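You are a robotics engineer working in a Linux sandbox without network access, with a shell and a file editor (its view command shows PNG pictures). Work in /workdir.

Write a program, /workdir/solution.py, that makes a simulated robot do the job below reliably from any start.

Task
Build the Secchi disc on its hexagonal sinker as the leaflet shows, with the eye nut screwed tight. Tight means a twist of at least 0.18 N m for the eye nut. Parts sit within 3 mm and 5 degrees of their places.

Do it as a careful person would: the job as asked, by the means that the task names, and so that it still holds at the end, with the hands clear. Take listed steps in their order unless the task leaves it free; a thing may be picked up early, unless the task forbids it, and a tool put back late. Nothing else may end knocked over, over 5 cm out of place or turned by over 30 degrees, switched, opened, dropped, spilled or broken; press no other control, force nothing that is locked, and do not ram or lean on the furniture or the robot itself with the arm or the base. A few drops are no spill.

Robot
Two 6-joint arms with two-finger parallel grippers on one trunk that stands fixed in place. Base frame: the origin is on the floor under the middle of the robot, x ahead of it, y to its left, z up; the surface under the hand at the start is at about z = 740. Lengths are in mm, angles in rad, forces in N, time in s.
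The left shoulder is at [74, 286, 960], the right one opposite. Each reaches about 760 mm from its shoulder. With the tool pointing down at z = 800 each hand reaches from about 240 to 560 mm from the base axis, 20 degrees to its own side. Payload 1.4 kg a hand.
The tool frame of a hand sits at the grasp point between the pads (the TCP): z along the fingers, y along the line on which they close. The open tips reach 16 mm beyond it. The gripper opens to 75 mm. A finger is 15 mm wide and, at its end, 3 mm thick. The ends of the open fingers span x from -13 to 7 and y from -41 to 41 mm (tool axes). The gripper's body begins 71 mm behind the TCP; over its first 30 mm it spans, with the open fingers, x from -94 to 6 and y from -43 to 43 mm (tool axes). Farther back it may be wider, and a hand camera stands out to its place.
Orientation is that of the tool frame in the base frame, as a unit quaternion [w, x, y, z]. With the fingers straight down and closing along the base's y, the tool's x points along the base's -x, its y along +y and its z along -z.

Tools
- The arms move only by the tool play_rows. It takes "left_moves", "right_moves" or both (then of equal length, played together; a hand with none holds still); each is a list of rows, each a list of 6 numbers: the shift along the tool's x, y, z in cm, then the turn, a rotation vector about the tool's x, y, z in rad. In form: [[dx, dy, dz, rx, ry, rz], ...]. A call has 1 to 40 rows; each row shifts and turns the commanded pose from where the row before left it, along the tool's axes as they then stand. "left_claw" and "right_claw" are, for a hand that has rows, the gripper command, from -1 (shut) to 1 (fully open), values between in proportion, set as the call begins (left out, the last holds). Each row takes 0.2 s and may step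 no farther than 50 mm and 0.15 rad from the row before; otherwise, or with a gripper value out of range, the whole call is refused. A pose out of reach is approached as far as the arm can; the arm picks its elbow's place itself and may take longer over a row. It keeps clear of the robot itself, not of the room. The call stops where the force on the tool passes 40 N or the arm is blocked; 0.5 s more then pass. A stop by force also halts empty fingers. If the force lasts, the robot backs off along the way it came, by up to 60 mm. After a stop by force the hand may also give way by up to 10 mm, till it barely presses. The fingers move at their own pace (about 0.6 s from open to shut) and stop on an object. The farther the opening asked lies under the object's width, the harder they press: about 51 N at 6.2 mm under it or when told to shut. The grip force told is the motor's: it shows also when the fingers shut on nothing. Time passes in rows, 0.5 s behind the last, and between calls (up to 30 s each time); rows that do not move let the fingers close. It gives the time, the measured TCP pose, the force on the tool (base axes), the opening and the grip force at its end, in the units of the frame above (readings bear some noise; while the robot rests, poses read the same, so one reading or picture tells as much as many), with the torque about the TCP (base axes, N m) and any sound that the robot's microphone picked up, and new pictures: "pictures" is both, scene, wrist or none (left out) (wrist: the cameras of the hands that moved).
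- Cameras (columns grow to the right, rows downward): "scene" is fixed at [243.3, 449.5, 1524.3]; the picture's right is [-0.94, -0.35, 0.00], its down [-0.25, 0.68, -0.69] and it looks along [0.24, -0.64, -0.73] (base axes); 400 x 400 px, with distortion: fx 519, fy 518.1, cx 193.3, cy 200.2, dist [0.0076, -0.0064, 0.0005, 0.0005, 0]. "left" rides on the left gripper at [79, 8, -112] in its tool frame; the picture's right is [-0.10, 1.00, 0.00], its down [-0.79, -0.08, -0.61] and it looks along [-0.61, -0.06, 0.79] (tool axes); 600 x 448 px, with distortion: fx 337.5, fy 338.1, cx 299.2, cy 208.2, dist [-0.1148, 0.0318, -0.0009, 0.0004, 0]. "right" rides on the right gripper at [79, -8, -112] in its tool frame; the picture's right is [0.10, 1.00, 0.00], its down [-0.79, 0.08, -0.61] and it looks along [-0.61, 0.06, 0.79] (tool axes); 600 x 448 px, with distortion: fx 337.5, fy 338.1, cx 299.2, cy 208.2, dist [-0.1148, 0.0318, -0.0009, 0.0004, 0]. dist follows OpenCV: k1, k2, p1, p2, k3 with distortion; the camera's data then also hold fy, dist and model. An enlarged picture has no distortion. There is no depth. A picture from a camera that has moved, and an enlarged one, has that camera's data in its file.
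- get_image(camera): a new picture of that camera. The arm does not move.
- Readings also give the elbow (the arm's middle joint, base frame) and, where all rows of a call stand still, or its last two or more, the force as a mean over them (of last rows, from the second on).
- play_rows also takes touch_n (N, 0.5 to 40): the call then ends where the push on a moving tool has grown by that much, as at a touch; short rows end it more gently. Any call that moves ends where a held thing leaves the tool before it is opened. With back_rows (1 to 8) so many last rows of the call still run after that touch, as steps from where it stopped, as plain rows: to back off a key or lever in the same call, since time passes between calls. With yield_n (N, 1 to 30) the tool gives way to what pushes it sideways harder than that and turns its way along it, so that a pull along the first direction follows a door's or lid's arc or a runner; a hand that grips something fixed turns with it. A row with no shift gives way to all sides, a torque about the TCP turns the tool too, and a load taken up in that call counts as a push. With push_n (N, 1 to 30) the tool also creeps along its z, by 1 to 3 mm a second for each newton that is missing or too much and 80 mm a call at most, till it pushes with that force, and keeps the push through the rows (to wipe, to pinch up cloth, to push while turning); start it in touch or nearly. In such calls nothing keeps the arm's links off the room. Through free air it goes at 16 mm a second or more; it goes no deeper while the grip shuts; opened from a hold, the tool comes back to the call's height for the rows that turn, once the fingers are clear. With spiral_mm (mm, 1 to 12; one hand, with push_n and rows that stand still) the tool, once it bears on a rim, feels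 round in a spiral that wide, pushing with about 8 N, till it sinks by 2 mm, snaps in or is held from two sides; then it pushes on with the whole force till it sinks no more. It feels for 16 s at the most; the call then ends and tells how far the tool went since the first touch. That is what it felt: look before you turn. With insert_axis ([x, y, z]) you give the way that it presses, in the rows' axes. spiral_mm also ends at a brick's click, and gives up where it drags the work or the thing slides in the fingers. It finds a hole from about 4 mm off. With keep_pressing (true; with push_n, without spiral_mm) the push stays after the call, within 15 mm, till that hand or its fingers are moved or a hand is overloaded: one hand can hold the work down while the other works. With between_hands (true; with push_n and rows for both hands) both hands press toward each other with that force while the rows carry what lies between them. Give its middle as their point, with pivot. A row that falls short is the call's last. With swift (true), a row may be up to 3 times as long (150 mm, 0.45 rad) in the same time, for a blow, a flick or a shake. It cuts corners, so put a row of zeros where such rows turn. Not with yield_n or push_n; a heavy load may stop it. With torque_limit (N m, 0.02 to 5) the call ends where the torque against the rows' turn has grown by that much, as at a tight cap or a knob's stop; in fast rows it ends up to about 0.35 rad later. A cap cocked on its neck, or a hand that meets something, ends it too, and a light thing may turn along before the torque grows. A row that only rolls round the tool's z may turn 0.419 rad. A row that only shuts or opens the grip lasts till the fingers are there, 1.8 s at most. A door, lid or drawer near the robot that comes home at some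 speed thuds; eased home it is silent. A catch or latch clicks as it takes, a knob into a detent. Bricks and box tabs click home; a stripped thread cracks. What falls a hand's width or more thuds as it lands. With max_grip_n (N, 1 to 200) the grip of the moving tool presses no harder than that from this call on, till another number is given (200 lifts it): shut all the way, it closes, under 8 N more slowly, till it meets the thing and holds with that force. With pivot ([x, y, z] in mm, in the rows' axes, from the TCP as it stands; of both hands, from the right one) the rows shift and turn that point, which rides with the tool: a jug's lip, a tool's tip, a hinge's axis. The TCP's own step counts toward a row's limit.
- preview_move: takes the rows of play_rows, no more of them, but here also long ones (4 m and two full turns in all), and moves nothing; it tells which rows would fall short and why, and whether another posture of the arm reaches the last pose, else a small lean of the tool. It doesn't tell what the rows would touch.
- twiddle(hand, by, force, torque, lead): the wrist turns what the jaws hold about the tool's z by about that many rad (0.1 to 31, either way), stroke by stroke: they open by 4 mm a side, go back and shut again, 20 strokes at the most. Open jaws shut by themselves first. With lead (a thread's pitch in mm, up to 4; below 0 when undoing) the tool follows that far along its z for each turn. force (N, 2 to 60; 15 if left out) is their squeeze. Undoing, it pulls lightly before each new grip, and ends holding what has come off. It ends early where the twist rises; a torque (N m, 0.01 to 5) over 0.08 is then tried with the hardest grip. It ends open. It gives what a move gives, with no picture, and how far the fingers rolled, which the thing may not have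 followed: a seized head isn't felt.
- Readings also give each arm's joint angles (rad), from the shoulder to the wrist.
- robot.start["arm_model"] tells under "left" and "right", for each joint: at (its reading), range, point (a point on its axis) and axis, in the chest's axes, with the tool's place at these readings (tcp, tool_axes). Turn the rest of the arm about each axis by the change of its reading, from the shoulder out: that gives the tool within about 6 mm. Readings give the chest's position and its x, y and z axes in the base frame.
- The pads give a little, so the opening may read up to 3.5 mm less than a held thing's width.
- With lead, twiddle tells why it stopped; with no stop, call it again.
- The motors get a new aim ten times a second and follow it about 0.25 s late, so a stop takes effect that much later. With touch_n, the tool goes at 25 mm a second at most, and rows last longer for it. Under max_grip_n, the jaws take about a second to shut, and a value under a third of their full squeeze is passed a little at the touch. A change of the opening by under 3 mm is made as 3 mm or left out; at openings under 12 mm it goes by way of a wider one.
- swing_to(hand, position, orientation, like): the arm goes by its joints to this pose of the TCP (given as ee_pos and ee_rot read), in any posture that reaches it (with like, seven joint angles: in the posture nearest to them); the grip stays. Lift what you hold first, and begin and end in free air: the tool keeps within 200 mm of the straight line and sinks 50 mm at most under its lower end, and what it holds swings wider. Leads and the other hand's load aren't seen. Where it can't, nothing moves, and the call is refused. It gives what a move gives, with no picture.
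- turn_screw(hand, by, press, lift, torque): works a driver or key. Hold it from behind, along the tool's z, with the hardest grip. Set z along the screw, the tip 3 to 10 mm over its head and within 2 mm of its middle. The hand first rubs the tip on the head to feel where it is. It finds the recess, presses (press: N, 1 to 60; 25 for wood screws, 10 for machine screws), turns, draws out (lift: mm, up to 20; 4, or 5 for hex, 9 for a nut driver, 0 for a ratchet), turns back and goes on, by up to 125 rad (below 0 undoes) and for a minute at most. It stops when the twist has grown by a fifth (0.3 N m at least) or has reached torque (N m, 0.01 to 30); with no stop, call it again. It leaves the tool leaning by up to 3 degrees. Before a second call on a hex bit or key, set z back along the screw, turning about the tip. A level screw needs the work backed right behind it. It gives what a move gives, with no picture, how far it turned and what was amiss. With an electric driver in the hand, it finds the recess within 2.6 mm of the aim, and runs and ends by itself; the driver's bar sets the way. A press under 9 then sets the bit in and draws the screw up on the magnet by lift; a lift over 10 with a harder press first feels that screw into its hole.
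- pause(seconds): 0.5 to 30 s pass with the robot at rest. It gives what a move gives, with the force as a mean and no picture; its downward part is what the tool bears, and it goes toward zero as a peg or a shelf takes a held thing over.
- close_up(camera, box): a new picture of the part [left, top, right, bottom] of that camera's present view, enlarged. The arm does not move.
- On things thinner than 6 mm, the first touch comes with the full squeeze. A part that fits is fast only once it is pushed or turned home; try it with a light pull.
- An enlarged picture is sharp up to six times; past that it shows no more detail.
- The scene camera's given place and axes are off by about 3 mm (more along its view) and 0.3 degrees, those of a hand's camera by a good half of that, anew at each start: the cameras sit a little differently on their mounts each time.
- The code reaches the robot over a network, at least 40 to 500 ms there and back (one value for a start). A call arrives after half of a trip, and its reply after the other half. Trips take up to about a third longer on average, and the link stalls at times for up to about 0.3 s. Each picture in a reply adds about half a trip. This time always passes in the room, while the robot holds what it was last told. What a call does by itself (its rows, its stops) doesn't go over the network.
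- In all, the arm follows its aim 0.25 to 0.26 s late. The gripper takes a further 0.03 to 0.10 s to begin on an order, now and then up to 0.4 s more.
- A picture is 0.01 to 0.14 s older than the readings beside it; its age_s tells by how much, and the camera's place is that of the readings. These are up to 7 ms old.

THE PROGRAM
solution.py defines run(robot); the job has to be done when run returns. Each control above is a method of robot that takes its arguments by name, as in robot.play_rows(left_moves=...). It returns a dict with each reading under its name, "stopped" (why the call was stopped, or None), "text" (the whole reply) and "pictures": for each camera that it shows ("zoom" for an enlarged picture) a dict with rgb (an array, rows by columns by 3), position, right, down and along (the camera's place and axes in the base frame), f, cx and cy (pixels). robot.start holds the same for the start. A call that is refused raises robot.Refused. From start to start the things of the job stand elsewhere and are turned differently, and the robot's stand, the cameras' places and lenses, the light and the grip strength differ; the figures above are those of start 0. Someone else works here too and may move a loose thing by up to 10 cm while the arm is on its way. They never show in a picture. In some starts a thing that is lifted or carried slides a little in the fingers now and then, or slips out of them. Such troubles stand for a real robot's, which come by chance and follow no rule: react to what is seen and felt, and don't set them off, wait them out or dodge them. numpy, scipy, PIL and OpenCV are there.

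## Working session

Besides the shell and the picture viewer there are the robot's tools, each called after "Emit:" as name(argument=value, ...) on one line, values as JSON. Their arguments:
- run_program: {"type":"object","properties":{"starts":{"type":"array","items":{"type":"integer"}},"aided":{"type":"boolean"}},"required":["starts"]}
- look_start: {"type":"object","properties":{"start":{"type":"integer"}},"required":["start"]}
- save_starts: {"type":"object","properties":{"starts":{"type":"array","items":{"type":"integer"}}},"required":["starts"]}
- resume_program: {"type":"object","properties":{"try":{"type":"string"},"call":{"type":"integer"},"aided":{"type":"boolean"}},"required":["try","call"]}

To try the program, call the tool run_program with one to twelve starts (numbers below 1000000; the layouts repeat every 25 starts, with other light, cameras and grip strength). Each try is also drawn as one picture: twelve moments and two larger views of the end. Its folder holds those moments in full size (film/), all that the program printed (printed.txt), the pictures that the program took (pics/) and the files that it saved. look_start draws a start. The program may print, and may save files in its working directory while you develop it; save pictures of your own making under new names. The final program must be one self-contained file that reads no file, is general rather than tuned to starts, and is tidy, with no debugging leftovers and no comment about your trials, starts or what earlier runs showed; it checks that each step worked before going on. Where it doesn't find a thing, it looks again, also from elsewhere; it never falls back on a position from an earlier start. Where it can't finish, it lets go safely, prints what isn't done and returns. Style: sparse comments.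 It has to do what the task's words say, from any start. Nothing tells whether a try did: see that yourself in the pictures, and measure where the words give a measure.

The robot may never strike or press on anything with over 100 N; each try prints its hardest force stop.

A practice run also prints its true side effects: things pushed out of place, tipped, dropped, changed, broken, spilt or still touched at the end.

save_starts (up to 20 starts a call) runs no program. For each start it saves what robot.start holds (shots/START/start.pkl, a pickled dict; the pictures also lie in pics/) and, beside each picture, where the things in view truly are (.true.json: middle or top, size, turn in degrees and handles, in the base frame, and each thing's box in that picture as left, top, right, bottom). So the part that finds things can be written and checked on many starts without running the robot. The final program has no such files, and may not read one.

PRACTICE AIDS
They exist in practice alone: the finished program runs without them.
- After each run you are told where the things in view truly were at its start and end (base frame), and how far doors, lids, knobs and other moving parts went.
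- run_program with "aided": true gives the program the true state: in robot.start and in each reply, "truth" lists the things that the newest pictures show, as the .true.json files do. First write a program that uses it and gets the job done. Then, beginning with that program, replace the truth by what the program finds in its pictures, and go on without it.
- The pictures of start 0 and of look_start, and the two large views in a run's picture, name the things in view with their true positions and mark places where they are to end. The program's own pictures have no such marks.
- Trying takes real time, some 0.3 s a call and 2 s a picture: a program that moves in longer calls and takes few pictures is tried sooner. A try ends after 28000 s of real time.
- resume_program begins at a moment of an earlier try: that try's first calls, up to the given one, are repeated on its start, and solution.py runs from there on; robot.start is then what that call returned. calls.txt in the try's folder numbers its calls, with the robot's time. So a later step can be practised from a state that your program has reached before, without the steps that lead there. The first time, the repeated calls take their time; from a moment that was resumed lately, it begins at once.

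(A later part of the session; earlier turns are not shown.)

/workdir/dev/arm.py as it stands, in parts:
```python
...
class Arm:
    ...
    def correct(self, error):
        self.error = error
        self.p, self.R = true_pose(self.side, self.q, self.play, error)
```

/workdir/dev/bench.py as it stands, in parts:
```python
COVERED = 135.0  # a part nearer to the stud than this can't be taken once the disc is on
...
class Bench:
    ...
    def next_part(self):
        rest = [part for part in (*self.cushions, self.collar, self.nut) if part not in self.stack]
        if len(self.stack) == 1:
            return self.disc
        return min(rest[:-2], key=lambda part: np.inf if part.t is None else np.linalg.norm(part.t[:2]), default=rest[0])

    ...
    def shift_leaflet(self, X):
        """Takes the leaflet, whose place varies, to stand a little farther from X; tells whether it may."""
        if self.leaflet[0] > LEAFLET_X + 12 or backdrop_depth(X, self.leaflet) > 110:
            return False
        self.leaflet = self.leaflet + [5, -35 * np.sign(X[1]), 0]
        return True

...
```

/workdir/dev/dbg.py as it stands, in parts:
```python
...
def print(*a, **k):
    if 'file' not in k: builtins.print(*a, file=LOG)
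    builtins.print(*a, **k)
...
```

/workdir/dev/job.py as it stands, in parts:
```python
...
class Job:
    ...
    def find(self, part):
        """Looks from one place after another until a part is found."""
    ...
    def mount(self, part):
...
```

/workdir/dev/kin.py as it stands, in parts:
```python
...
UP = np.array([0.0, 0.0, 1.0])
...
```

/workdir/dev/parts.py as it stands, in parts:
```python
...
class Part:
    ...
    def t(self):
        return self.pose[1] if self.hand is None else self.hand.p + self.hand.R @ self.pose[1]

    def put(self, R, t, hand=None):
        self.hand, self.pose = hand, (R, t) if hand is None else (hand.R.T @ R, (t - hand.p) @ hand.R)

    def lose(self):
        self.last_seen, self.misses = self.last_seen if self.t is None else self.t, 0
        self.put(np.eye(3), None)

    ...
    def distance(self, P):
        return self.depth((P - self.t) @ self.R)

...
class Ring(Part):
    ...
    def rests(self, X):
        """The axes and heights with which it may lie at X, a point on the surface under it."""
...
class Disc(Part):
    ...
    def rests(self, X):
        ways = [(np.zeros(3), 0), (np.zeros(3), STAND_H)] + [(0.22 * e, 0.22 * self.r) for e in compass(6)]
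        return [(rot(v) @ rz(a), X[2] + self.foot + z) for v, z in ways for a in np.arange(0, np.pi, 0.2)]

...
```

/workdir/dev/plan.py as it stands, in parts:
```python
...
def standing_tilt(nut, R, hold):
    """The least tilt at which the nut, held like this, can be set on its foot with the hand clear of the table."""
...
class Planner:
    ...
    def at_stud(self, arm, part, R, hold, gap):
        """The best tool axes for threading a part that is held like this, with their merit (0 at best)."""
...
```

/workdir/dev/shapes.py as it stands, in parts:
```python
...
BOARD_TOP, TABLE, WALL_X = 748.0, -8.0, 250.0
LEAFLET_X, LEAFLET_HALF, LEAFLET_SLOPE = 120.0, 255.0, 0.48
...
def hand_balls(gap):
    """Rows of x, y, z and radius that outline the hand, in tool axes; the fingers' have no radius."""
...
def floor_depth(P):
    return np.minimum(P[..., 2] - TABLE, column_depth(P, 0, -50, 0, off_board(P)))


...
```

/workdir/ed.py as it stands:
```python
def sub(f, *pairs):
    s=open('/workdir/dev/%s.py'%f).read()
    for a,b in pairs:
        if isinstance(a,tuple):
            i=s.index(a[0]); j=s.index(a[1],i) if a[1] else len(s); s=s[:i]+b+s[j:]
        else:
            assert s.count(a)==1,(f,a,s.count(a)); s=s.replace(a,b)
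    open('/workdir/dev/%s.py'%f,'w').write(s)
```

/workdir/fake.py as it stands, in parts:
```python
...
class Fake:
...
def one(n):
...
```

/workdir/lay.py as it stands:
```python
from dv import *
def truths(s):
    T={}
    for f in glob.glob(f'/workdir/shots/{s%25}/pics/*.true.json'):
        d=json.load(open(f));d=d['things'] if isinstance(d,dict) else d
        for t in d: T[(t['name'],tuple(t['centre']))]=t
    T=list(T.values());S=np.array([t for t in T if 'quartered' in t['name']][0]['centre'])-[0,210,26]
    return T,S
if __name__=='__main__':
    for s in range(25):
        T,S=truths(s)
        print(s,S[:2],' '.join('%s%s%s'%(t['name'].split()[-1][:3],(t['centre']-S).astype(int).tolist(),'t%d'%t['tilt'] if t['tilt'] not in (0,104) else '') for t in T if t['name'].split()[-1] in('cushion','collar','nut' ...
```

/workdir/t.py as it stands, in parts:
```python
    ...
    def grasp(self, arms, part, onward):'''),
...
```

View /workdir/runs/035_start235/film.png

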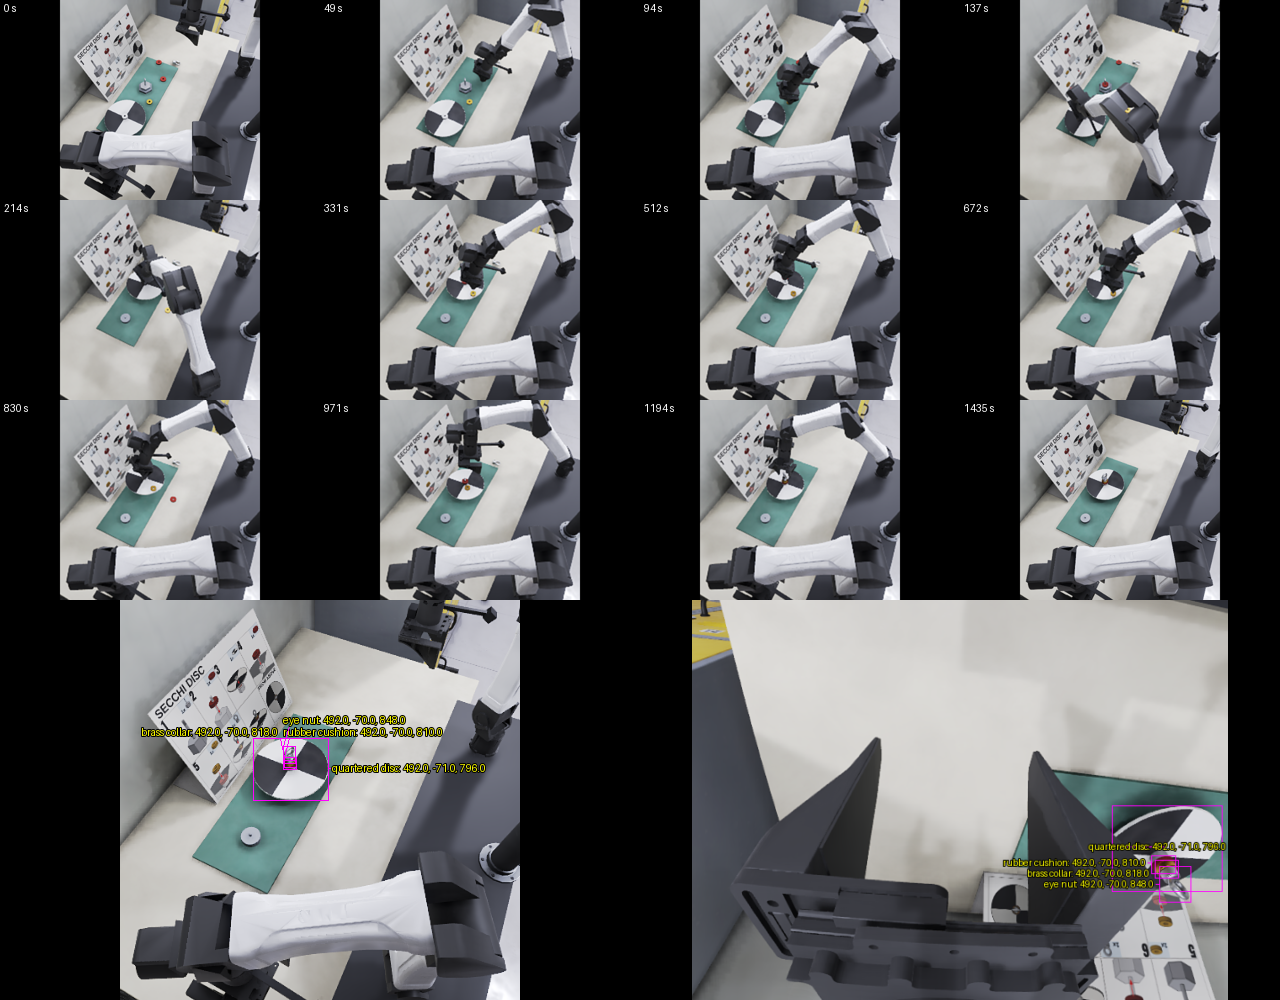

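```bash
cd /workdir && cat dev/shapes.py dev/parts.py; cat mc.py
```

```text
# Places count from the foot of the sinker's socket, in the board's axes: x toward the leaflet, y toward the stand.
BOARD_TOP, TABLE, WALL_X = 748.0, -8.0, 250.0
LEAFLET_X, LEAFLET_HALF, LEAFLET_SLOPE = 120.0, 255.0, 0.48
BOARD_AT, BOARD_HALF = np.array([0.0, 50.0, 0.0]), np.array([105.0, 265.0])
STAND_AT, STAND_R, STAND_H, PIN_H = np.array([0.0, 210.0, 0.0]), 30.0, 16.0, 26.0
SOCKET_R, SOCKET_H, HEX_R, HEX_H, STUD_R, STUD_H = 39.3, 14.0, 28.9, 30.0, 3.9, 87.0
FINGER_BACK = np.array([(22.5, -47.0), (11.1, -20.0), (7.2, -10.0), (5.6, 0.0), (3.1, 13.7)])
FINGER_SLANT = np.array([(-46.1, -42.0), (-17.9, 0.0), (-5.9, 14.0)])
FINGER_CORNER, CAMERA_AT, GRIPPER_AT = np.array([[6.0, 0.0, 16.0], [79.0, 0.0, -112.0], [-44.0, 0.0, -75.0]])


def finger_edges(gap):
    out = []
    for s in (-1, 1):
        back = [(6, s * (gap / 2 + y), z) for y, z in FINGER_BACK]
        slant = [(x, s * gap / 2, z) for x, z in FINGER_SLANT]
        out += [line(a, b, n, [0, -s, 0], DARK) for a, b, n in zip(back, back[1:], (12, 4, 5, 7))]
        out += [line(a, b, n, [0, s, 0], DARK) for a, b, n in zip(slant, slant[1:], (12, 7))]
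        out.append(line((6, s * (gap / 2 + 1.8), 15.2), (6, s * (gap / 2 + 0.6), 15.2), 2, -UP, DARK))
    return np.concatenate(out)


def hand_hulls(gap):
    """Convex pieces that cover what a hand's camera sees of the hand, in tool axes."""
    hulls = [[(x, y, z) for x in (-94, 8) for y in (-64, 64) for z in (-60, -100)]]
    for s in (-1, 1):
        for part in (((6, 0, 16), (6, 3, 16), (-6, 0, 16), (-26, 0, -10), (6, 7.5, -10), (6, 0, -10)),
                     ((-26, 0, -10), (6, 7.5, -10), (6, 0, -10), (-70, 0, -70), (6, 26, -52), (6, 26, -70), (6, 0, -70))):
            hulls.append([(x, s * (gap / 2 + y), z) for x, y, z in part])
    return [np.array(h, float) for h in hulls]


@lru_cache(None)
def hand_balls(gap):
    """Rows of x, y, z and radius that outline the hand, in tool axes; the fingers' have no radius."""
    out = []
    for z in (16, 12, 8, 4, 0, -5, -10, -17, -25, -35, -47, -58):
        thick, front = np.interp(z, *FINGER_BACK.T[::-1]), np.interp(z, *FINGER_SLANT.T[::-1])
        for x in np.linspace(front, 6, 5):
            out += [(x, s * (gap / 2 + y), z, 0) for s in (-1, 1) for y in (0, np.interp(x, (front, 6), (3, thick)))]
    out += [(x, y, -76, 14) for x in (-80, -56, -32, -8) for y in (-52, -26, 0, 26, 52)]
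    out += [(x, 0, -110, 12) for x in (15, 32, 50)]
    return np.array(out + [(*CAMERA_AT, 28), (-44, 0, -130, 50), (-44, 0, -190, 60)], float)


def column_depth(P, r, z0, z1, flat=None):
    """Signed distance to an upright cylinder, or to a column whose sideways distance is `flat`."""
    a = np.hypot(P[..., 0], P[..., 1]) - r if flat is None else flat
    b = np.abs(P[..., 2] - (z0 + z1) / 2) - (z1 - z0) / 2
    return np.minimum(np.maximum(a, b), 0) + np.hypot(np.maximum(a, 0), np.maximum(b, 0))


def off_board(P):
    return (np.abs(P[..., :2] - BOARD_AT[:2]) - BOARD_HALF).max(-1)


def floor_depth(P):
    return np.minimum(P[..., 2] - TABLE, column_depth(P, 0, -50, 0, off_board(P)))


def backdrop_depth(P, leaflet):
    x, y, z = np.moveaxis(P - leaflet, -1, 0)
    face = (LEAFLET_SLOPE * z - x) / np.hypot(1, LEAFLET_SLOPE)
    return np.minimum(np.maximum(face, np.abs(y) - LEAFLET_HALF), WALL_X + 0.3 * P[..., 2] - P[..., 0])


def stand_depth(P):
    return column_depth(P - STAND_AT, STAND_R, -20, STAND_H)


def fixture_depth(P):
    across = np.abs(P @ compass(6).T).max(-1)
    return np.min([column_depth(P, 0, -20, SOCKET_H, across - 0.866 * SOCKET_R),
                   column_depth(P, 0, 0, HEX_H, across - 0.866 * HEX_R), column_depth(P, STUD_R, 0, STUD_H),
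                   stand_depth(P), column_depth(P - STAND_AT, 4, 0, PIN_H)], 0)


def unhidden(P, eye, depth):
    """Which points the eye sees past a body that lies close to them."""
    toward = (eye - P) / np.linalg.norm(eye - P, axis=1)[:, None]
    return depth(P[:, None] + np.arange(0, 46, 2.0)[:, None] * toward[:, None]).min(1) > -0.75


def drum(r, z0, z1, n=16):
    return np.concatenate([r * compass(n) + z * UP for z in (z0, z1)])


def board_edges(eye):
    V = [BOARD_AT + np.r_[BOARD_HALF * k, 0] for k in ((1, 1), (-1, 1), (-1, -1), (1, -1), (1, 1))]
    out = []
    for a, b in zip(V, V[1:]):
        inward = np.cross(UP, unit(b - a))
        shift = 0.45 * inward + (-6.8 if inward @ (eye - a) < 0 else -1.2) * UP
        out.append(line(a + shift, b + shift, int(np.linalg.norm(b - a) / 6), inward, GREEN))
    return np.concatenate(out)


def stud_edges(eye, z0):
    side = unit(np.cross(UP, eye)) * STUD_R
    return np.concatenate([line(s * side + z0 * UP, s * side + (STUD_H - 2) * UP, 16) for s in (-1, 1)])


def sinker_edges(eye):
    return np.concatenate([prism(eye, SOCKET_R, 0, SOCKET_H, True), prism(eye, HEX_R, SOCKET_H, HEX_H - 0.7, False)])


SQUASH = 0.032  # a cushion in the grip is this much narrower and taller


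class Part:
    """A part with its pose (R, t), which rides with the hand that holds it; t is None while it isn't found."""
    hand, pose, last_seen, misses, steady = None, (np.eye(3), None), None, 0, False
    sure = 0.6  # the least share of its shape that a fit lays on edges

    @property
    def R(self):
        return self.pose[0] if self.hand is None else self.hand.R @ self.pose[0]

    @property
    def t(self):
        return self.pose[1] if self.hand is None else self.hand.p + self.hand.R @ self.pose[1]

    def put(self, R, t, hand=None):
        self.hand, self.pose = hand, (R, t) if hand is None else (hand.R.T @ R, (t - hand.p) @ hand.R)

    def lose(self):
        self.last_seen, self.misses = self.last_seen if self.t is None else self.t, 0
        self.put(np.eye(3), None)

    def sole(self):
        """The mouth of its hole, whose axis is the part's z."""
        return self.t - self.foot * self.R[:, 2]

    def mouth(self):
        """That mouth in the axes of the hand that holds it."""
        return self.pose[1] - self.foot * self.pose[0][:, 2]

    def distance(self, P):
        return self.depth((P - self.t) @ self.R)

    def outline(self):
        return self.skin @ self.R.T + self.t

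    def hulls(self):
        return [self.outline()]

    def placed_edges(self, eye):
        return moved(self.edges((eye - self.t) @ self.R), self.R, self.t)

    def grasps(self):
        """Axes (y: closing, z: up), middle, depth of the finger corners under it, and width of each grasp."""
        return [(self.R @ rz(a), self.t, self.bite, self.width) for a in np.radians(np.arange(0, 360, 10))]


class Ring(Part):
    def __init__(self, name, r, height, cue, force):
        self.name, self.r, self.height, self.cue, self.force = name, r, height, cue, force
        self.foot, self.width, self.bite, self.size = height / 2, 2 * r, height / 2 - 1.2, r + 2
        self.skin = drum(r, -self.foot, self.foot)

    def edges(self, eye):
        E = cylinder(eye, self.r - 0.1, 0.15 - self.foot, self.foot - 0.15, 60, self.cue)
        if self.hand is not None and self.cue is RED:
            across = self.pose[0][1]
            E[:, :3] += SQUASH * (E[:, :3] * UP - np.outer(E[:, :3] @ across, across))
        return E

    def depth(self, P):
        return column_depth(P, self.r, -self.foot, self.foot)

    def rests(self, X):
        """The axes and heights with which it may lie at X, a point on the surface under it."""
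        poses = [(np.eye(3), X[2] + self.foot)]
        if X[2] < 1 and -8 < off_board(X) < self.r + 8:
            poses += [(rot(0.4 * e), 2.0) for e in compass(8) @ rz(np.pi / 8)]
        if fixture_depth(X + 8 * UP) < self.r:
            poses += [(rot(a * e), X[2] + self.foot + a * self.r) for e in compass(8) for a in (0.5, 0.9)]
        return poses

    def signs(self, view):
        r, g, b = np.moveaxis(view.smooth + 8, -1, 0)
        return (g < 0.56 * r) & (b > 0.62 * g) if self.cue is RED else (b < 0.55 * g) & (g < 1.05 * r) & (g > 0.5 * r)


class Disc(Part):
    name, r, plate, hub, height, foot, force = 'disc', 100.0, 6.0, 14.0, 20.0, 13.0, 200
    width, bite, size = 2 * hub, 5.0, 105.0
    face, steady = plate - foot, True
    skin = np.concatenate([drum(r, -foot, face, 40), drum(r / 2, -foot, face), drum(hub, -foot, height - foot)])

    def edges(self, eye):
        out = [cylinder(eye, self.r - 0.2, -self.foot, self.face, 90, creases=False),
               cylinder(eye, self.hub, self.face, self.height - self.foot - 0.2, 24)]
        for i in range(4 if eye[2] > self.face + 15 else 0):
            A, dark = rz(i * np.pi / 2), (-1) ** i
            out.append(line(A @ [22, 0.3 * dark, self.face], A @ [self.r, 0.3 * dark, self.face], 10, A @ [0, dark, 0], DARK))
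        return np.concatenate(out)

    def depth(self, P):
        return np.minimum(column_depth(P, self.r, -self.foot, self.face),
                          column_depth(P, self.hub, -self.foot, self.height - self.foot))

    def crossing(self, eye, D):
        """How many times D lies from the eye to the disc's face, infinite where the ray misses it."""
        eye, D = (eye - self.t) @ self.R, D @ self.R
        k = (self.face - 2 - eye[2]) / np.where(np.abs(D[..., 2]) < 1e-9, 1e-9, D[..., 2])
        hit = eye + k[..., None] * D
        return np.where((k > 0) & (np.hypot(hit[..., 0], hit[..., 1]) < self.r + 3), k, np.inf)

    def rests(self, X):
        ways = [(np.zeros(3), 0), (np.zeros(3), STAND_H)] + [(0.22 * e, 0.22 * self.r) for e in compass(6)]
        return [(rot(v) @ rz(a), X[2] + self.foot + z) for v, z in ways for a in np.arange(0, np.pi, 0.2)]

    def signs(self, view):
        return view.smooth.max(2) < 0.38 * np.percentile(view.smooth[..., 1], 90)


class Nut(Part):
    """The origin is the middle of its eye, which lies in its x-z plane."""
    name, boss, boss_h, foot, eye_r, wire, force = 'eye nut', 12.0, 12.8, 31.0, 13.8, 3.95, 30
    width, size, height, lying_tilt, sure = 2 * (eye_r + wire), 34.0, foot + eye_r + wire, 1.815, 0.5
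    skin = np.concatenate([drum(boss, -foot, boss_h - foot), drum(eye_r + wire - 1, 1 - wire, wire - 1)[:, [0, 2, 1]]])

    def edges(self, eye):
        e = compass(40)[:, [0, 2, 1]]
        C, T = self.eye_r * e, np.cross([0, 1, 0], e)
        out = np.cross(T, eye - C)
        out /= np.linalg.norm(out, axis=1)[:, None]
        E = np.concatenate([edge_rows(C + self.wire * out, T, -out), edge_rows(C - self.wire * out, T, out),
                            cylinder(eye, self.boss, -self.foot, self.boss_h - self.foot, 40)])
        return E[unhidden(E[:, :3], eye, self.depth)]

    def depth(self, P):
        wire = np.hypot(np.hypot(P[..., 0], P[..., 2]) - self.eye_r, P[..., 1]) - self.wire
        return np.minimum(wire, column_depth(P, self.boss, -self.foot, self.boss_h + 1.4 - self.foot))

    def rests(self, X):
        tilts = self.lying_tilt + np.array([0, -0.26, 0.22] if X[2] < 1 and abs(off_board(X)) < 40 else [0])
        poses = [(rz(a) @ rx(tilt), X[2] + 7.3) for a in np.radians(np.arange(0, 360, 10)) for tilt in tilts]
        return poses + [(rz(a), X[2] + self.foot) for a in np.radians(np.arange(0, 180, 20))]

    def signs(self, view):
        grey = np.log(view.smooth.mean(2) + 25)
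        return np.hypot(cv2.Sobel(grey, cv2.CV_32F, 1, 0), cv2.Sobel(grey, cv2.CV_32F, 0, 1)) > 0.42

    def hulls(self):
        return np.split(self.outline(), 2)

    def stands(self):
        return self.R[2, 2] > 0.9

    def grasps(self):
        """Across the eye; as it lies, also aslant, end to end, and by the wire with one finger in the eye."""
        radii = [self.R @ ry(a)[:, 0] for a in ((0,) if self.stands() else (0, -0.3, 0.3, -0.6, 0.6))]
        holds = [(e, self.t, self.width) for e in radii]
        if abs(self.R[2, 2]) < 0.5:
            holds.append((unit(self.R[:, 2] * [1, 1, 0]), self.t - 8 * self.R[:, 2] * [1, 1, 0], self.height + 1))
            holds += [(unit(e * [1, 1, 0]), self.t + s * self.eye_r * e, 2 * self.wire + 1) for e in radii for s in (-1, 1)]
        out = []
        for y, middle, width in holds:
            z = unit(UP - y * y[2])
            out += [(np.stack([np.cross(s * y, z), s * y, z], 1), middle, 10 if self.stands() else 6, width) for s in (-1, 1)]
        return out
# share of moved parts that cannot be grasped
import sys,time
exec(open('fake.py').read().split('def one(n)')[0])
bad=0;tot=0
for n in [int(a) for a in sys.argv[1:]]:
    T,S=truths(n);rng=np.random.default_rng(n);rb=Fake();job=Job(rb);B=job.bench
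    for a in job.arms: a.correct(np.r_[a.error[:26],S[0],S[1],0])
    L=[t for t in T if 'leaflet' in t['name']];Lc=(L[0]['centre']-S) if L else np.array([205,0,0])
    for t in T:
        k=t['name'].split()[-1]
        if k not in('cushion','collar','nut'): continue
        part={'cushion':B.cushions[1],'collar':B.collar,'nut':B.nut}[k];c=t['centre']-S
        for it in range(4):
            for p in B.parts: p.lose()
            B.leaflet=np.array([LEAFLET_X,0,TABLE]);B.cushions[0].put(np.eye(3),34*UP);B.disc.put(np.eye(3),51*UP);B.stack=[B.cushions[0],B.disc]
            if np.linalg.norm(c[:2])<135: c=np.array([-165,rng.uniform(-100,100),0])
            a=rng.uniform(0,7);X=c+rng.uniform(50,100)*np.array([np.cos(a),np.sin(a),0]);X[2]=TABLE if off_board(X)>0 else 0
            if fixture_depth(X+10*UP)<part.size or np.linalg.norm(X[:2])<100+part.size or (X[0]+part.size>Lc[0]-72 and abs(X[1]-Lc[1])<210+part.size): continue
            R,z=part.rests(np.r_[-50,0,X[2]])[rng.integers(36) if part is B.nut else 0]
            if -3<off_board(X)<part.size*.8: continue
            part.put(R,np.r_[X[:2],z])
            def onward(arm,R,hold,gap):
                if part is B.nut:
                    tilt=standing_tilt(part,R,hold);return -30. if tilt is None else -30*tilt
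                return max(-60,job.plan.at_stud(arm,part,R,hold,gap)[0])
            g=job.plan.grasp(job.arms,part,onward);s=0
            while g is None and B.shift_leaflet(part.t): g=job.plan.grasp(job.arms,part,onward);s+=1
            tot+=1
            if g is None or s or g.merit<-5: print(n,k,X[:2].round(),'base',(X+S)[:2].round(),'shifts',s,g and round(g.merit),flush=True)
print('total',tot)
```

```bash
cd /workdir && cat dev/arm.py; cat dev/dbg.py
```

```text
# What the motors don't tell: joint offsets, tilt and height of the arm's foot, give under weight, play in the first joint,
# link lengths, the hand's seat on the wrist, four errors that pass as the arm moves, and the board's place and turn.
ERROR_SIZE = np.r_[0.002, 0.025, 0.025, 0.04, 0.05, 0.03, 0.012, 0.012, 6, 0.002, 0.004, 0.012, 0.012, 0.0007,
                   1.5, 1.5, 0.004, 0.004, 0.004, 1.5, 1.5, 1.5, 0.0015, 0.6, 0.6, 0.5, 30, 30, 0.06]
BOARD = slice(26, 29)
PLAY = 0.0017
VIEW_NOISE = np.array([0.002, 0.002, 0.002, 0.2, 0.2, 0.2])
STILL = [0.0] * 6
EMPTY = 4.5  # fingers that shut further than this hold nothing


def true_pose(side, q, play, error):
    """The tool's pose in the board's axes."""
    p, R, points, axes = forward(side, q)
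    centres = ((points[1] + points[2]) / 2, (points[2] + points[3]) / 2, points[4], p - 30 * R[:, 0] - 95 * R[:, 2])
    moments = np.array([1.2, 1.0, 0.85, 0.65])[:, None] * centres
    q = q + error[:6]
    q[0] += error[22] - play * (PLAY + error[13])
    for j in range(1, 5):
        arm = moments[j - 1:].sum(0) - (3.7, 2.5, 1.5, 0.65)[j - 1] * points[j]
        q[j] += error[8 + j] * 0.00981 * (axes[j, 1] * arm[0] - axes[j, 0] * arm[1])
    p, R, points, _ = forward(side, q)
    p = p + error[14] * (points[2] - points[1]) / UPPER + error[15] * (points[3] - points[2]) / FORE + R @ error[19:22]
    tilt, (x, y, turn) = rot([error[6], error[7], 0]), error[BOARD]
    p = points[0] + tilt @ (p - points[0]) + error[23:26] - [x, y, BOARD_TOP - error[8]]
    return rz(-turn) @ p, rz(-turn) @ tilt @ R @ rot(error[16:19])


class Arm:
    """One arm. Its poses are true ones: what the motors read, corrected by what its camera has seen."""

    def __init__(self, robot, name):
        self.robot, self.name, self.side = robot, name, 1 if name == 'left' else -1
        self.error, self.q, self.play, self.astray = np.zeros(len(ERROR_SIZE)), None, 0.0, True
        self.note(robot.start)
        self.forget()
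        self.lens, self.mount, self.mount_support = View(robot.start['pictures'][name]), np.zeros(3), 0.0
        self.lens.R, self.lens.t = self.read[1].T @ self.lens.R, (self.lens.t - self.read[0]) @ self.read[1]
        self.find_mount(robot.start['pictures'][name])
        self.aim, self.home = self.read, inverse(self.side, np.array([250, 430 * self.side, 980.0]), DOWN)[0]

    def note(self, reply):
        w, x, y, z = reply[self.name + '_ee_rot']
        read = np.array(reply[self.name + '_ee_pos'], float), Rot.from_quat([x, y, z, w]).as_matrix()
        q, joints = inverse(self.side, *read)[0], np.delete(reply[self.name + '_joint angles'], 2)
        self.place(read, q if np.abs(q - joints).max() < 0.02 else joints)
        self.reply, self.gap = reply, float(reply[self.name + '_finger_gap'])
        self.twist = float(reply[self.name + '_ft_torque'][2])
        self.force = np.array(reply[self.name + '_force'], float)  # dbg

    def place(self, read, q):
        if self.q is not None:
            keep = np.ones(len(ERROR_SIZE))
            keep[22], keep[23:26] = np.exp(-abs(q[0] - self.q[0]) / 0.01), np.exp(-np.linalg.norm(q - self.q) / 0.8)
            self.error = self.error * keep
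            self.cov = self.cov * np.outer(keep, keep) + np.diag((1 - keep ** 2) * ERROR_SIZE ** 2)
            self.play = self.play_at(q)
        self.read, self.q = read, q
        self.correct(self.error)

    def play_at(self, q):
        return float(np.clip(self.play + (q[0] - self.q[0]) / PLAY, -1, 1))

    def to_base(self, p, R):
        x, y, turn = self.error[BOARD]
        return rz(turn) @ p + [x, y, BOARD_TOP], rz(turn) @ R

    def reading_for(self, p, R, rounds=4):
        """The pose that the motors read when the hand truly stands at (p, R)."""
        rp, rR = p, R = self.to_base(p, R)
        for _ in range(rounds):
            q = inverse(self.side, rp, rR)[0]
            fp, fR = forward(self.side, q)[:2]
            tp, tR = self.to_base(*true_pose(self.side, q, self.play_at(q), self.error))
            rp, rR = p + fp - tp, R @ tR.T @ fR
        return rp, rR

    def send(self, aims, step=25.0, turn=0.1, gap=None, rest=0, **options):
        """Plays straight lines through these motor poses; returns why it was stopped, if it was."""
        rows, (p0, R0) = [], self.aim
        for p, R in aims:
            v = rotvec(R0.T @ R)
            n = int(max(1, np.ceil(np.linalg.norm(p - p0) / step), np.ceil(np.linalg.norm(v) / turn)))
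            rows += [np.r_[(p - p0) @ R0 @ rot(v * i / n) / (10 * n), v / n].tolist() for i in range(n)]
            p0, R0 = p, R
        rows += [STILL] * rest
        if gap is not None:
            options[self.name + '_claw'] = float(np.clip(gap / 37.5 - 1, -1, 1))
        short = False
        for i in range(0, len(rows), 40):
            self.note(self.robot.play_rows(**{self.name + '_moves': rows[i:i + 40]}, **options))
            if self.reply['stopped']:
                self.aim = self.read
                return self.reply['stopped']
            short = short or 'out of reach' in self.reply['text']
        lag = max(np.linalg.norm(p0 - self.read[0]), 200 * np.linalg.norm(rotvec(R0.T @ self.read[1])))
        if short: log('SHORT', round(lag), self.reply['text'].split('out of reach')[-1][:130])  # dbg
        self.aim = self.read if lag > (12 if short else 50) else (p0, R0)
        return None

    def go(self, p, R=None, **options):
        return self.send([self.reading_for(p, self.R if R is None else R)], **options)

    def swing(self, stops, **options):
        """Goes through these joint angles, each joint at an even pace."""
        aims, q0 = [], inverse(self.side, *self.aim)[0]
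        for q in stops:
            n = int(np.ceil(np.abs(q - q0).max() / 0.06)) + 1
            aims += [forward(self.side, q0 + (q - q0) * (i + 1) / n)[:2] for i in range(n)]
            q0 = q
        return self.send(aims, step=45, turn=0.14, **options)

    def joints_for(self, p, R):
        return inverse(self.side, *self.reading_for(p, R))[0]

    def nudge(self, p, R, gain=1.0, **options):
        """Moves by what the hand lacks of (p, R), so that sag and friction are made up for."""
        rp, rR = self.reading_for(p, R)
        shift, turn = gain * (rp - self.read[0]), np.min(gain) * rotvec(rR @ self.read[1].T)
        return self.send([(self.aim[0] + shift, rot(turn) @ self.aim[1])], **options)

    def miss(self, p, R, point):
        """What a point of the tool lacks of its place at the pose (p, R)."""
        return p + R @ point - self.p - self.R @ point

    def settle(self, p, R, across, height, point=FINGER_CORNER, tries=10):
        """Nudges until a point of the tool is this close to its place; if something is in the way, it eases off."""
        lag = self.aim[0] - self.read[0]
        for _ in range(tries):
            x, y, z = self.miss(p, R, point)
            if (np.hypot(x, y) < across and abs(z) < height) or self.nudge(p, R, 0.75, step=8):
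                break
            if np.linalg.norm(self.aim[0] - self.read[0] - lag) > 18:
                self.send([(self.read[0] + lag, self.aim[1])], step=8)
                break

    def lower(self, p, R, step, point=FINGER_CORNER):
        """Comes straight down on a pose in shrinking steps; where the hand sinks no more, it eases off and tells so."""
        idle, above, easy = 0.0, -self.miss(p, R, point)[2], self.aim
        while above > 0.7 and idle < 13 and self.gap > EMPTY:
            down, sideways = np.clip(0.7 * above, 1.3 + 0.15 * idle, step), 0.6 * (idle < 8)
            if self.nudge(p + (above - down) * UP, R, (sideways, sideways, 1), step=4):
                return True
            expected, above = above - down, -self.miss(p, R, point)[2]
            idle = max(0.0, idle + above - expected)
            easy = self.aim if idle < 4 else easy
            log('down', self.p + self.R @ point, self.aim[0] - self.read[0], self.force, round(idle, 1), self.gap)  # dbg
        if idle > 6:
            self.send([easy], step=4)
        return above > 0.7

    def lift(self, height, step):
        """Goes straight up, however the arm sags under a load."""
        p, R = self.p + height * UP, self.R
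        for _ in range(int(height / step) + 5):
            if self.p[2] > p[2] - 6 or self.nudge(np.r_[p[:2], min(self.p[2] + step, p[2])], R, step=6):
                break

    def sag(self):
        """How far the joints lag behind their aims."""
        return inverse(self.side, *self.aim)[0] - self.q

    def bearing(self, X):
        """The heading from the arm's foot to X."""
        x, y, _ = self.to_base(np.asarray(X, float), DOWN)[0] - [60, 300 * self.side, 0]
        return np.arctan2(y, x) - self.error[BOARD][2]

    def grip(self, gap, force=200):
        return self.send([], gap=gap, rest=2, max_grip_n=force)

    def adopt(self, pic):
        """Gives a picture of this hand's camera the hand's true pose, and masks the hand in it."""
        view = View(pic)
        p, R = self.read
        view.R, view.t = self.R @ R.T @ view.R, self.p + self.R @ ((view.t - p) @ R + self.mount)
        for hull in hand_hulls(self.gap):
            view.hide(hull @ self.R.T + self.p, 2)
        return view

    def follow(self, pic):
        """Takes note of how far the arm has crept on, which only the camera's place in a picture tells."""
        R = camera_axes(pic) @ self.lens.R.T
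        read = np.array(pic['position'], float) - R @ (self.lens.t - self.mount), R
        q = inverse(self.side, *read)[0]
        if np.abs(q - self.q).max() < 0.04:
            self.place(read, q)
        return pic

    def look(self):
        return self.follow(self.robot.get_image(camera=self.name)['pictures'][self.name])

    def zoom(self, X, radius):
        """An enlarged picture of the ball round X."""
        X, size = (X - self.p) @ self.R, np.array([self.lens.w, self.lens.h])
        half = np.clip(radius * self.lens.scale(X) / self.lens.h, 1 / 12, 1 / 2) * size
        centre = np.clip(self.lens.project(X), half, size - half)
        box = [int(round(k)) for k in np.r_[centre - half, centre + half]]
        return self.follow(self.robot.close_up(camera=self.name, box=box)['pictures']['zoom'])

    def find_mount(self, pic):
        """Measures where the camera sits by the fingers that it sees; the clearest picture counts."""
        view, along = View(pic), np.r_[0, 0, 0, self.lens.R[:, 2]]
        view.R, view.t = self.lens.R, self.lens.t - self.mount
        cov = np.diag([1e-10] * 3 + [4.0] * 3) + 16 * np.outer(along, along)
        for depth in (0, -7, 7):
            fit = Fit([view], lambda eye: finger_edges(self.gap), np.eye(3), np.zeros(3), cov, (6, 4, 3, 2, 1, 1), depth * along)
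            if fit.support > self.mount_support:
                self.lens.t, self.mount, self.mount_support = view.t - fit.t, -fit.t, fit.support
        log('mount', self.name, self.mount, round(self.mount_support, 2))  # dbg
        return self.mount_support > 0.55

    def doubt(self, slid=0.0):
        """How the board seems to turn and shift for each error, the covariance of that, and the errors' own."""
        A = np.zeros((6, len(ERROR_SIZE)))
        for i, h in enumerate(0.02 * ERROR_SIZE):
            p, R = true_pose(self.side, self.q, self.play, self.error + h * np.eye(len(ERROR_SIZE))[i])
            back = self.R @ R.T
            A[:, i] = np.r_[rotvec(back), self.p - back @ p] / h
        cov = self.cov.copy()
        cov[BOARD, BOARD] += np.diag(np.square(slid * ERROR_SIZE[BOARD]))
        S = A @ cov @ A.T
        return A, S + np.diag(VIEW_NOISE ** 2 + 0.002 * np.diag(S)), cov

    def learn(self, fit, A, S, cov):
        K = cov @ A.T @ np.linalg.inv(S)
        self.cov = cov - K @ (S - fit.cov) @ K.T
        self.correct(self.error + K @ fit.x)

    def forget(self):
        self.cov = np.diag(ERROR_SIZE ** 2)
        self.correct(np.r_[np.zeros(BOARD.start), self.error[BOARD]])

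    def correct(self, error):
        self.error = error
        self.p, self.R = true_pose(self.side, self.q, self.play, error)


import pickle, time, base64
np.set_printoptions(precision=2, suppress=True, linewidth=200)
LAST = {'n': 0, 'pics': 0, 'keep': [], 'ck': {}, 'calls': []}
RESUME = None
LIMIT = 100000
import io, builtins
LOG = io.StringIO()
def print(*a, **k):
    if 'file' not in k: builtins.print(*a, file=LOG)
    builtins.print(*a, **k)
def log(*a):
    print('[%d]' % LAST['n'], *a, flush=True, file=LOG)
def tr(part, t):
    if 'board' not in LAST: return None
    b = LAST['board']; R = rz(np.radians(b['yaw'] + 90)); S = np.r_[b['centre'][:2], 748] - R @ [0, 50, 0]
    T = [t for t in LAST['T'] if (part.name if part.name != 'disc' else 'quartered') in t['name']]
    if not T or t is None: return None
    k = min(T, key=lambda k: np.linalg.norm((k['centre'] - S) @ R - t))
    return (k['centre'] - S) @ R, k['yaw'], k['tilt']
def truly(job, part, fit=None):
    fit = fit or part
    k = tr(part, fit.t)
    if k is None: return 'true ?' if 'board' in LAST else ''
    c = fit.t - fit.R[:, 2] * {'eye nut': 6.5, 'disc': 3.0}.get(part.name, 0)
    return 'ERR %s yaw %s tilt %s' % (np.round(c - k[0], 1), k[1], k[2])
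def keep(tag, view, part, fit, arm=None):
    LAST['keep'].append(dict(tag=tag, n=LAST['n'], pic=LAST['pics'], R=view.R, t=view.t, hidden=cv2.imencode('.png', view.hidden)[1].tobytes(), name=part and part.name,
        pR=part and part.R, pt=part and part.t, fR=fit.R, ft=fit.t, support=fit.support, true=part and tr(part, fit.t), arm=arm and (arm.p, arm.R, arm.gap),
        bench=bench_state(LAST['job'].bench)))
def bench_state(b):
    return [(p.pose, p.hand and p.hand.name, p.t is not None and (p.R, p.t), getattr(p, 'steady', False)) for p in b.parts], [b.parts.index(p) for p in b.stack]
def checkpoint(job):
    LAST['ck'][LAST['n']] = pickle.dumps((bench_state(job.bench), [(a.error, a.cov, a.q, a.play, a.mount, a.aim, {k: v for k, v in a.lens.__dict__.items() if k not in ('rgb', 'smooth', 'hidden')}) for a in job.arms], job.arm and job.arm.name, LAST['n']))
    log('STEP', [p.name for p in job.bench.stack], 'board', LAST.get('board', {}).get('centre'), LAST.get('board', {}).get('yaw'), 'cpu %.0f' % time.process_time())
def resume(job):
    LAST['job'] = job
    if RESUME is None: return False
    (parts, stack), arms, name, LAST['n'] = pickle.loads(base64.b64decode(RESUME))
    by = {a.name: a for a in job.arms}
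    for p, (pose, hand, _, steady) in zip(job.bench.parts, parts): p.pose, p.hand, p.steady = pose, by.get(hand), steady
    job.bench.stack = [job.bench.parts[i] for i in stack]
    for a, (a.error, a.cov, a.q, a.play, a.mount, a.aim, lens) in zip(job.arms, arms):
        a.lens = View.__new__(View); a.lens.__dict__.update(lens); a.correct(a.error)
    job.arm, job.spread = by.get(name), lambda: None
    for a in job.arms: a.astray = False
    return True
def spy(job, tag):
    r = job.arm.robot
    if 'scene' not in LAST: LAST['scene'] = View(r.get_image(camera='scene')['pictures']['scene'])
    v = LAST['scene']; X = job.arm.to_base(np.array([0, 0, 51.]), DOWN)[0]; c = v.project(X); h = 125 * v.scale(X)
    c = np.clip(c, h, 400 - h)
    w = View(r.close_up(camera='scene', box=[int(k) for k in np.r_[c - h, c + h]])['pictures']['zoom'])
    D = job.bench.disc
    if 'dfit' not in LAST:
        fits = [Fit([w], D.edges, rz(a), X + d, [.03, .03, .1, 10, 10, 10], (14, 9, 6, 4, 3, 2, 1)) for a in (0,) for d in np.mgrid[-8:9:8, -8:9:8, 0:1].reshape(3, -1).T]
        LAST['dfit'] = max(fits, key=lambda f: f.support)
    f0 = LAST['dfit']
    f = Fit([w], D.edges, f0.R, f0.t, [.03, .03, .15, 3, 3, .5], (9, 6, 4, 3, 2, 1))
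    tru = [(t['name'][-6:], t['yaw'], t['tilt']) for t in LAST.get('T', []) if any(k in t['name'] for k in ('quartered', 'sinker', 'nut'))]
    log('spy', tag, LAST['pics'], 'yaw %.2f' % np.degrees(yaw_of(f.R)), np.degrees(rotvec(f.R @ f0.R.T)[:2]), f.t - f0.t, round(f.support, 2), tru)
class Spy:
    def __init__(self, robot):
        self.__dict__['r'] = robot
        self.note(robot.start)
    def note(self, r):
        T = r.get('truth')
        if isinstance(T, dict):
            T = T.get('things', sum([v['things'] if isinstance(v, dict) else v for v in T.values()], []))
        if T:
            LAST['T'] = T
            for t in T:
                if 'work board' in t['name']: LAST['board'] = t
        LAST['pics'] += len(r.get('pictures') or {})
        if r.get('sound'): log('SOUND', r['sound'])
        if r.get('stopped'): log('STOPPED', r['stopped'])
    def __getattr__(self, k):
        f = getattr(self.r, k)
        if not callable(f) or k == 'Refused': return f
        def g(**kw):
            if LAST['n'] > LIMIT: raise SystemExit
            r = f(**kw); LAST['n'] += 1; self.note(r); return r
        return g
_run = run
def run(robot):
    if RESUME is not None:
        blank = dict(rgb=np.zeros((8, 8, 3), np.uint8), right=[1, 0, 0], down=[0, 1, 0], along=[0, 0, 1], position=[0, 0, 0], f=1, cx=0, cy=0)
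        robot.start['pictures'] = dict(left=blank, right=blank); Arm.find_mount = lambda *a: None
    try:
        _run(Spy(robot))
    finally:
        open('log.txt', 'w').write(LOG.getvalue())
        pickle.dump(LAST['keep'], open('keep.pkl', 'wb')); pickle.dump(LAST['ck'], open('ck.pkl', 'wb'))
```

```bash
cd /workdir && cat > mc2.py <<'E'
# graspability of parts that have fallen on the mounted disc
import sys,time
exec(open('fake.py').read().split('def one(n)')[0])
tot={};
for n in [int(a) for a in sys.argv[1:]]:
    T,S=truths(n);rng=np.random.default_rng(n);rb=Fake();job=Job(rb);B=job.bench
    for a in job.arms: a.correct(np.r_[a.error[:26],S[0],S[1],0])
    for k,part,below in (('cushion',B.cushions[1],0),('collar',B.collar,1),('nut',B.nut,2)):
        for it in range(4):
            for p in B.parts: p.lose()
            B.leaflet=np.array([LEAFLET_X,0,TABLE]);B.cushions[0].put(np.eye(3),34*UP);B.disc.put(np.eye(3),51*UP);B.stack=[B.cushions[0],B.disc]
            if below>0: B.cushions[1].put(np.eye(3),62*UP);B.stack.append(B.cushions[1])
            if below>1: B.collar.put(np.eye(3),70.5*UP);B.stack.append(B.collar)
            a=rng.uniform(0,7);X=rng.uniform(17+part.size,92)*np.array([np.cos(a),np.sin(a),0]);X[2]=44
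            R,z=part.rests(X)[rng.integers(36) if part is B.nut else 0]
            part.put(R,np.r_[X[:2],z+rng.normal()*0.8])
            def onward(arm,R,hold,gap):
                if part is B.nut:
                    tilt=standing_tilt(part,R,hold);return -30. if tilt is None else -30*tilt
                return max(-60,job.plan.at_stud(arm,part,R,hold,gap)[0])
            g=job.plan.grasp(job.arms,part,onward);s=0
            while g is None and B.shift_leaflet(part.t): g=job.plan.grasp(job.arms,part,onward);s+=1
            tot.setdefault(k,[]).append(g is not None)
            if g is None or s or g.merit<-5: print(n,k,part.t.round(),'shifts',s,g and round(g.merit),flush=True)
print({k:(sum(v),len(v)) for k,v in tot.items()})
E
export OMP_NUM_THREADS=1; time python3 mc2.py 0 5 10 15 20 2>&1 | tail -50
```

```text
0 cushion [-35. -69.  47.] shifts 0 None
0 collar [ 35. -10.  48.] shifts 2 None
0 collar [28. 79. 48.] shifts 1 None
5 cushion [55. 47. 47.] shifts 3 None
5 collar [ 53. -21.  48.] shifts 3 None
5 collar [  1. -38.  48.] shifts 0 None
5 collar [-27.  80.  48.] shifts 0 None
5 nut [51. -9. 50.] shifts 0 -16
5 nut [72.  1. 50.] shifts 0 -23
10 cushion [44. 19. 47.] shifts 3 None
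10 cushion [75. 33. 47.] shifts 3 None
10 collar [-49. -60.  48.] shifts 0 None
10 collar [41. 11. 47.] shifts 3 None
10 collar [49. 72. 48.] shifts 3 None
15 cushion [ 11. -81.  47.] shifts 0 None
15 cushion [65. 21. 48.] shifts 3 None
15 cushion [ 17. -53.  47.] shifts 0 None
15 collar [61.  5. 47.] shifts 3 None
20 cushion [-51. -29.  48.] shifts 0 None
20 cushion [70. 58. 47.] shifts 3 None
20 collar [-20.  33.  48.] shifts 0 None
20 collar [-26.  29.  47.] shifts 0 None
20 nut [54.  8. 51.] shifts 0 -12
20 nut [ 18. -81.  51.] shifts 0 -6
{'cushion': (11, 20), 'collar': (9, 20), 'nut': (20, 20)}
real	0m37.685s
user	0m37.408s
sys	0m0.147s
```

```bash
cd /workdir && cat > /tmp/e.py <<'E'
from ed import sub
sub('bench',('''    def room(self, P, but=None):
        """The distance from these points to all but the table and the board."""
        others = [part.distance(P) for part in self.parts if part.t is not None and part not in (but, self.held)]
''','''    def on_disc(self, part):
        disc = self.disc
        if part in (None, disc, self.held) or disc.t is None:
            return False
        x, y, z = (part.t - disc.t) @ disc.R
        return np.hypot(x, y) < Disc.r and z > Disc.face

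    def room(self, P, *but):
        """The distance from these points to all but the table and the board."""
        others = [part.distance(P) for part in self.parts if part.t is not None and part not in (*but, self.held)]
'''))
sub('plan',('''        """The hand's distance from all things, but for the fingers' from the floor and from `part`, which comes second."""
        balls = hand_balls(round(gap))
        P, r = balls[:, :3] @ R.T + p, balls[:, 3]
        near = floor_depth(P) - r
        if part is not None and part.hand is None:
            near = np.minimum(near, part.distance(P) - r)
        return min((self.bench.room(P, part) - r).min(), near[r > 0].min()), near[r == 0].min()
''','''        """The hand's distance from all things, but for the fingers' from `part` and what is under it, which comes second."""
        bench, balls = self.bench, hand_balls(round(gap))
        P, r = balls[:, :3] @ R.T + p, balls[:, 3]
        close = [] if part in (None, bench.held) else [part] + [bench.disc] * bench.on_disc(part)
        near = np.min([floor_depth(P)] + [thing.distance(P) for thing in close], 0) - r
        return min((bench.room(P, *close) - r).min(), near[r > 0].min()), near[r == 0].min()
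'''))
sub('job',('''                if other is not part and np.linalg.norm(other.t[:2]) < COVERED:
''','''                if other is not part and (np.linalg.norm(other.t[:2]) < COVERED or bench.on_disc(other)):
'''))
E
PYTHONPATH=. python3 /tmp/e.py && sed -i 's/return np.hypot(x, y) < Disc.r and z > Disc.face/return bool(np.hypot(x, y) < Disc.r and z > Disc.face)/' dev/bench.py && grep -n "room(" dev/*.py | cut -c1-170; export OMP_NUM_THREADS=1; time python3 mc2.py 0 5 10 15 20 2>&1 | tail -50
```

```text
dev/bench.py:62:    def room(self, P, *but):
dev/job.py:238:            if self.bench.room(part.outline() - 20 * UP).min() > 5:
dev/plan.py:15:def body_room(p, R):
dev/plan.py:58:        return min(spare - 10, 250 * (np.minimum(q - Q_LOW, Q_HIGH - q).min() - 0.06), 3 * body_room(p, R), 50.0)
dev/plan.py:66:        return min((bench.room(P, *close) - r).min(), near[r > 0].min()), near[r == 0].min()
dev/plan.py:74:            free = min(free, self.bench.room(P).min(), floor_depth(P).min(), part.depth(((STUD_H * UP - p) @ R - th) @ Rh))
dev/plan.py:92:                               body_room(*forward(arm.side, q)[:2]) + 14)
dev/plan.py:112:        hidden = (self.bench.room(P[:, None] + np.linspace(0.05, 0.7, 14)[:, None] * sight[:, None], part) < 0).any(1)
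dev/plan.py:182:        space = np.minimum(self.bench.room(grid + 10 * UP) - part.size, flat)
5 nut [51. -9. 50.] shifts 0 -12
5 nut [72.  1. 50.] shifts 0 -7
{'cushion': (20, 20), 'collar': (20, 20), 'nut': (20, 20)}
real	0m22.180s
user	0m22.095s
sys	0m0.059s
```

```bash
cd /workdir && cat > /tmp/e.py <<'E'
from ed import sub
sub('job',(('''        part = bench.next_part()
        self.find(part)
''','''        self.mount(part)
'''),'''XX'''))
E
cat ed.py; grep -n "part = bench.next_part()" -A12 dev/job.py
```

```text
def sub(f, *pairs):
    s=open('/workdir/dev/%s.py'%f).read()
    for a,b in pairs:
        if isinstance(a,tuple):
            i=s.index(a[0]); j=s.index(a[1],i) if a[1] else len(s); s=s[:i]+b+s[j:]
        else:
            assert s.count(a)==1,(f,a,s.count(a)); s=s.replace(a,b)
    open('/workdir/dev/%s.py'%f,'w').write(s)
439:        part = bench.next_part()
440-        self.find(part)
441-        if part is bench.nut and not part.stands():
442-            return self.move_aside(part)
443-        if part is bench.disc:
444-            for other in bench.loose():
445-                if other is not part and (np.linalg.norm(other.t[:2]) < COVERED or bench.on_disc(other)):
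446-                    return self.move_aside(other)
447-        self.mount(part)
448-
449-    def back_off(self):
450-        if self.arm is not None:
451-            if self.arm.p[2] < STUD_H + 70:
```

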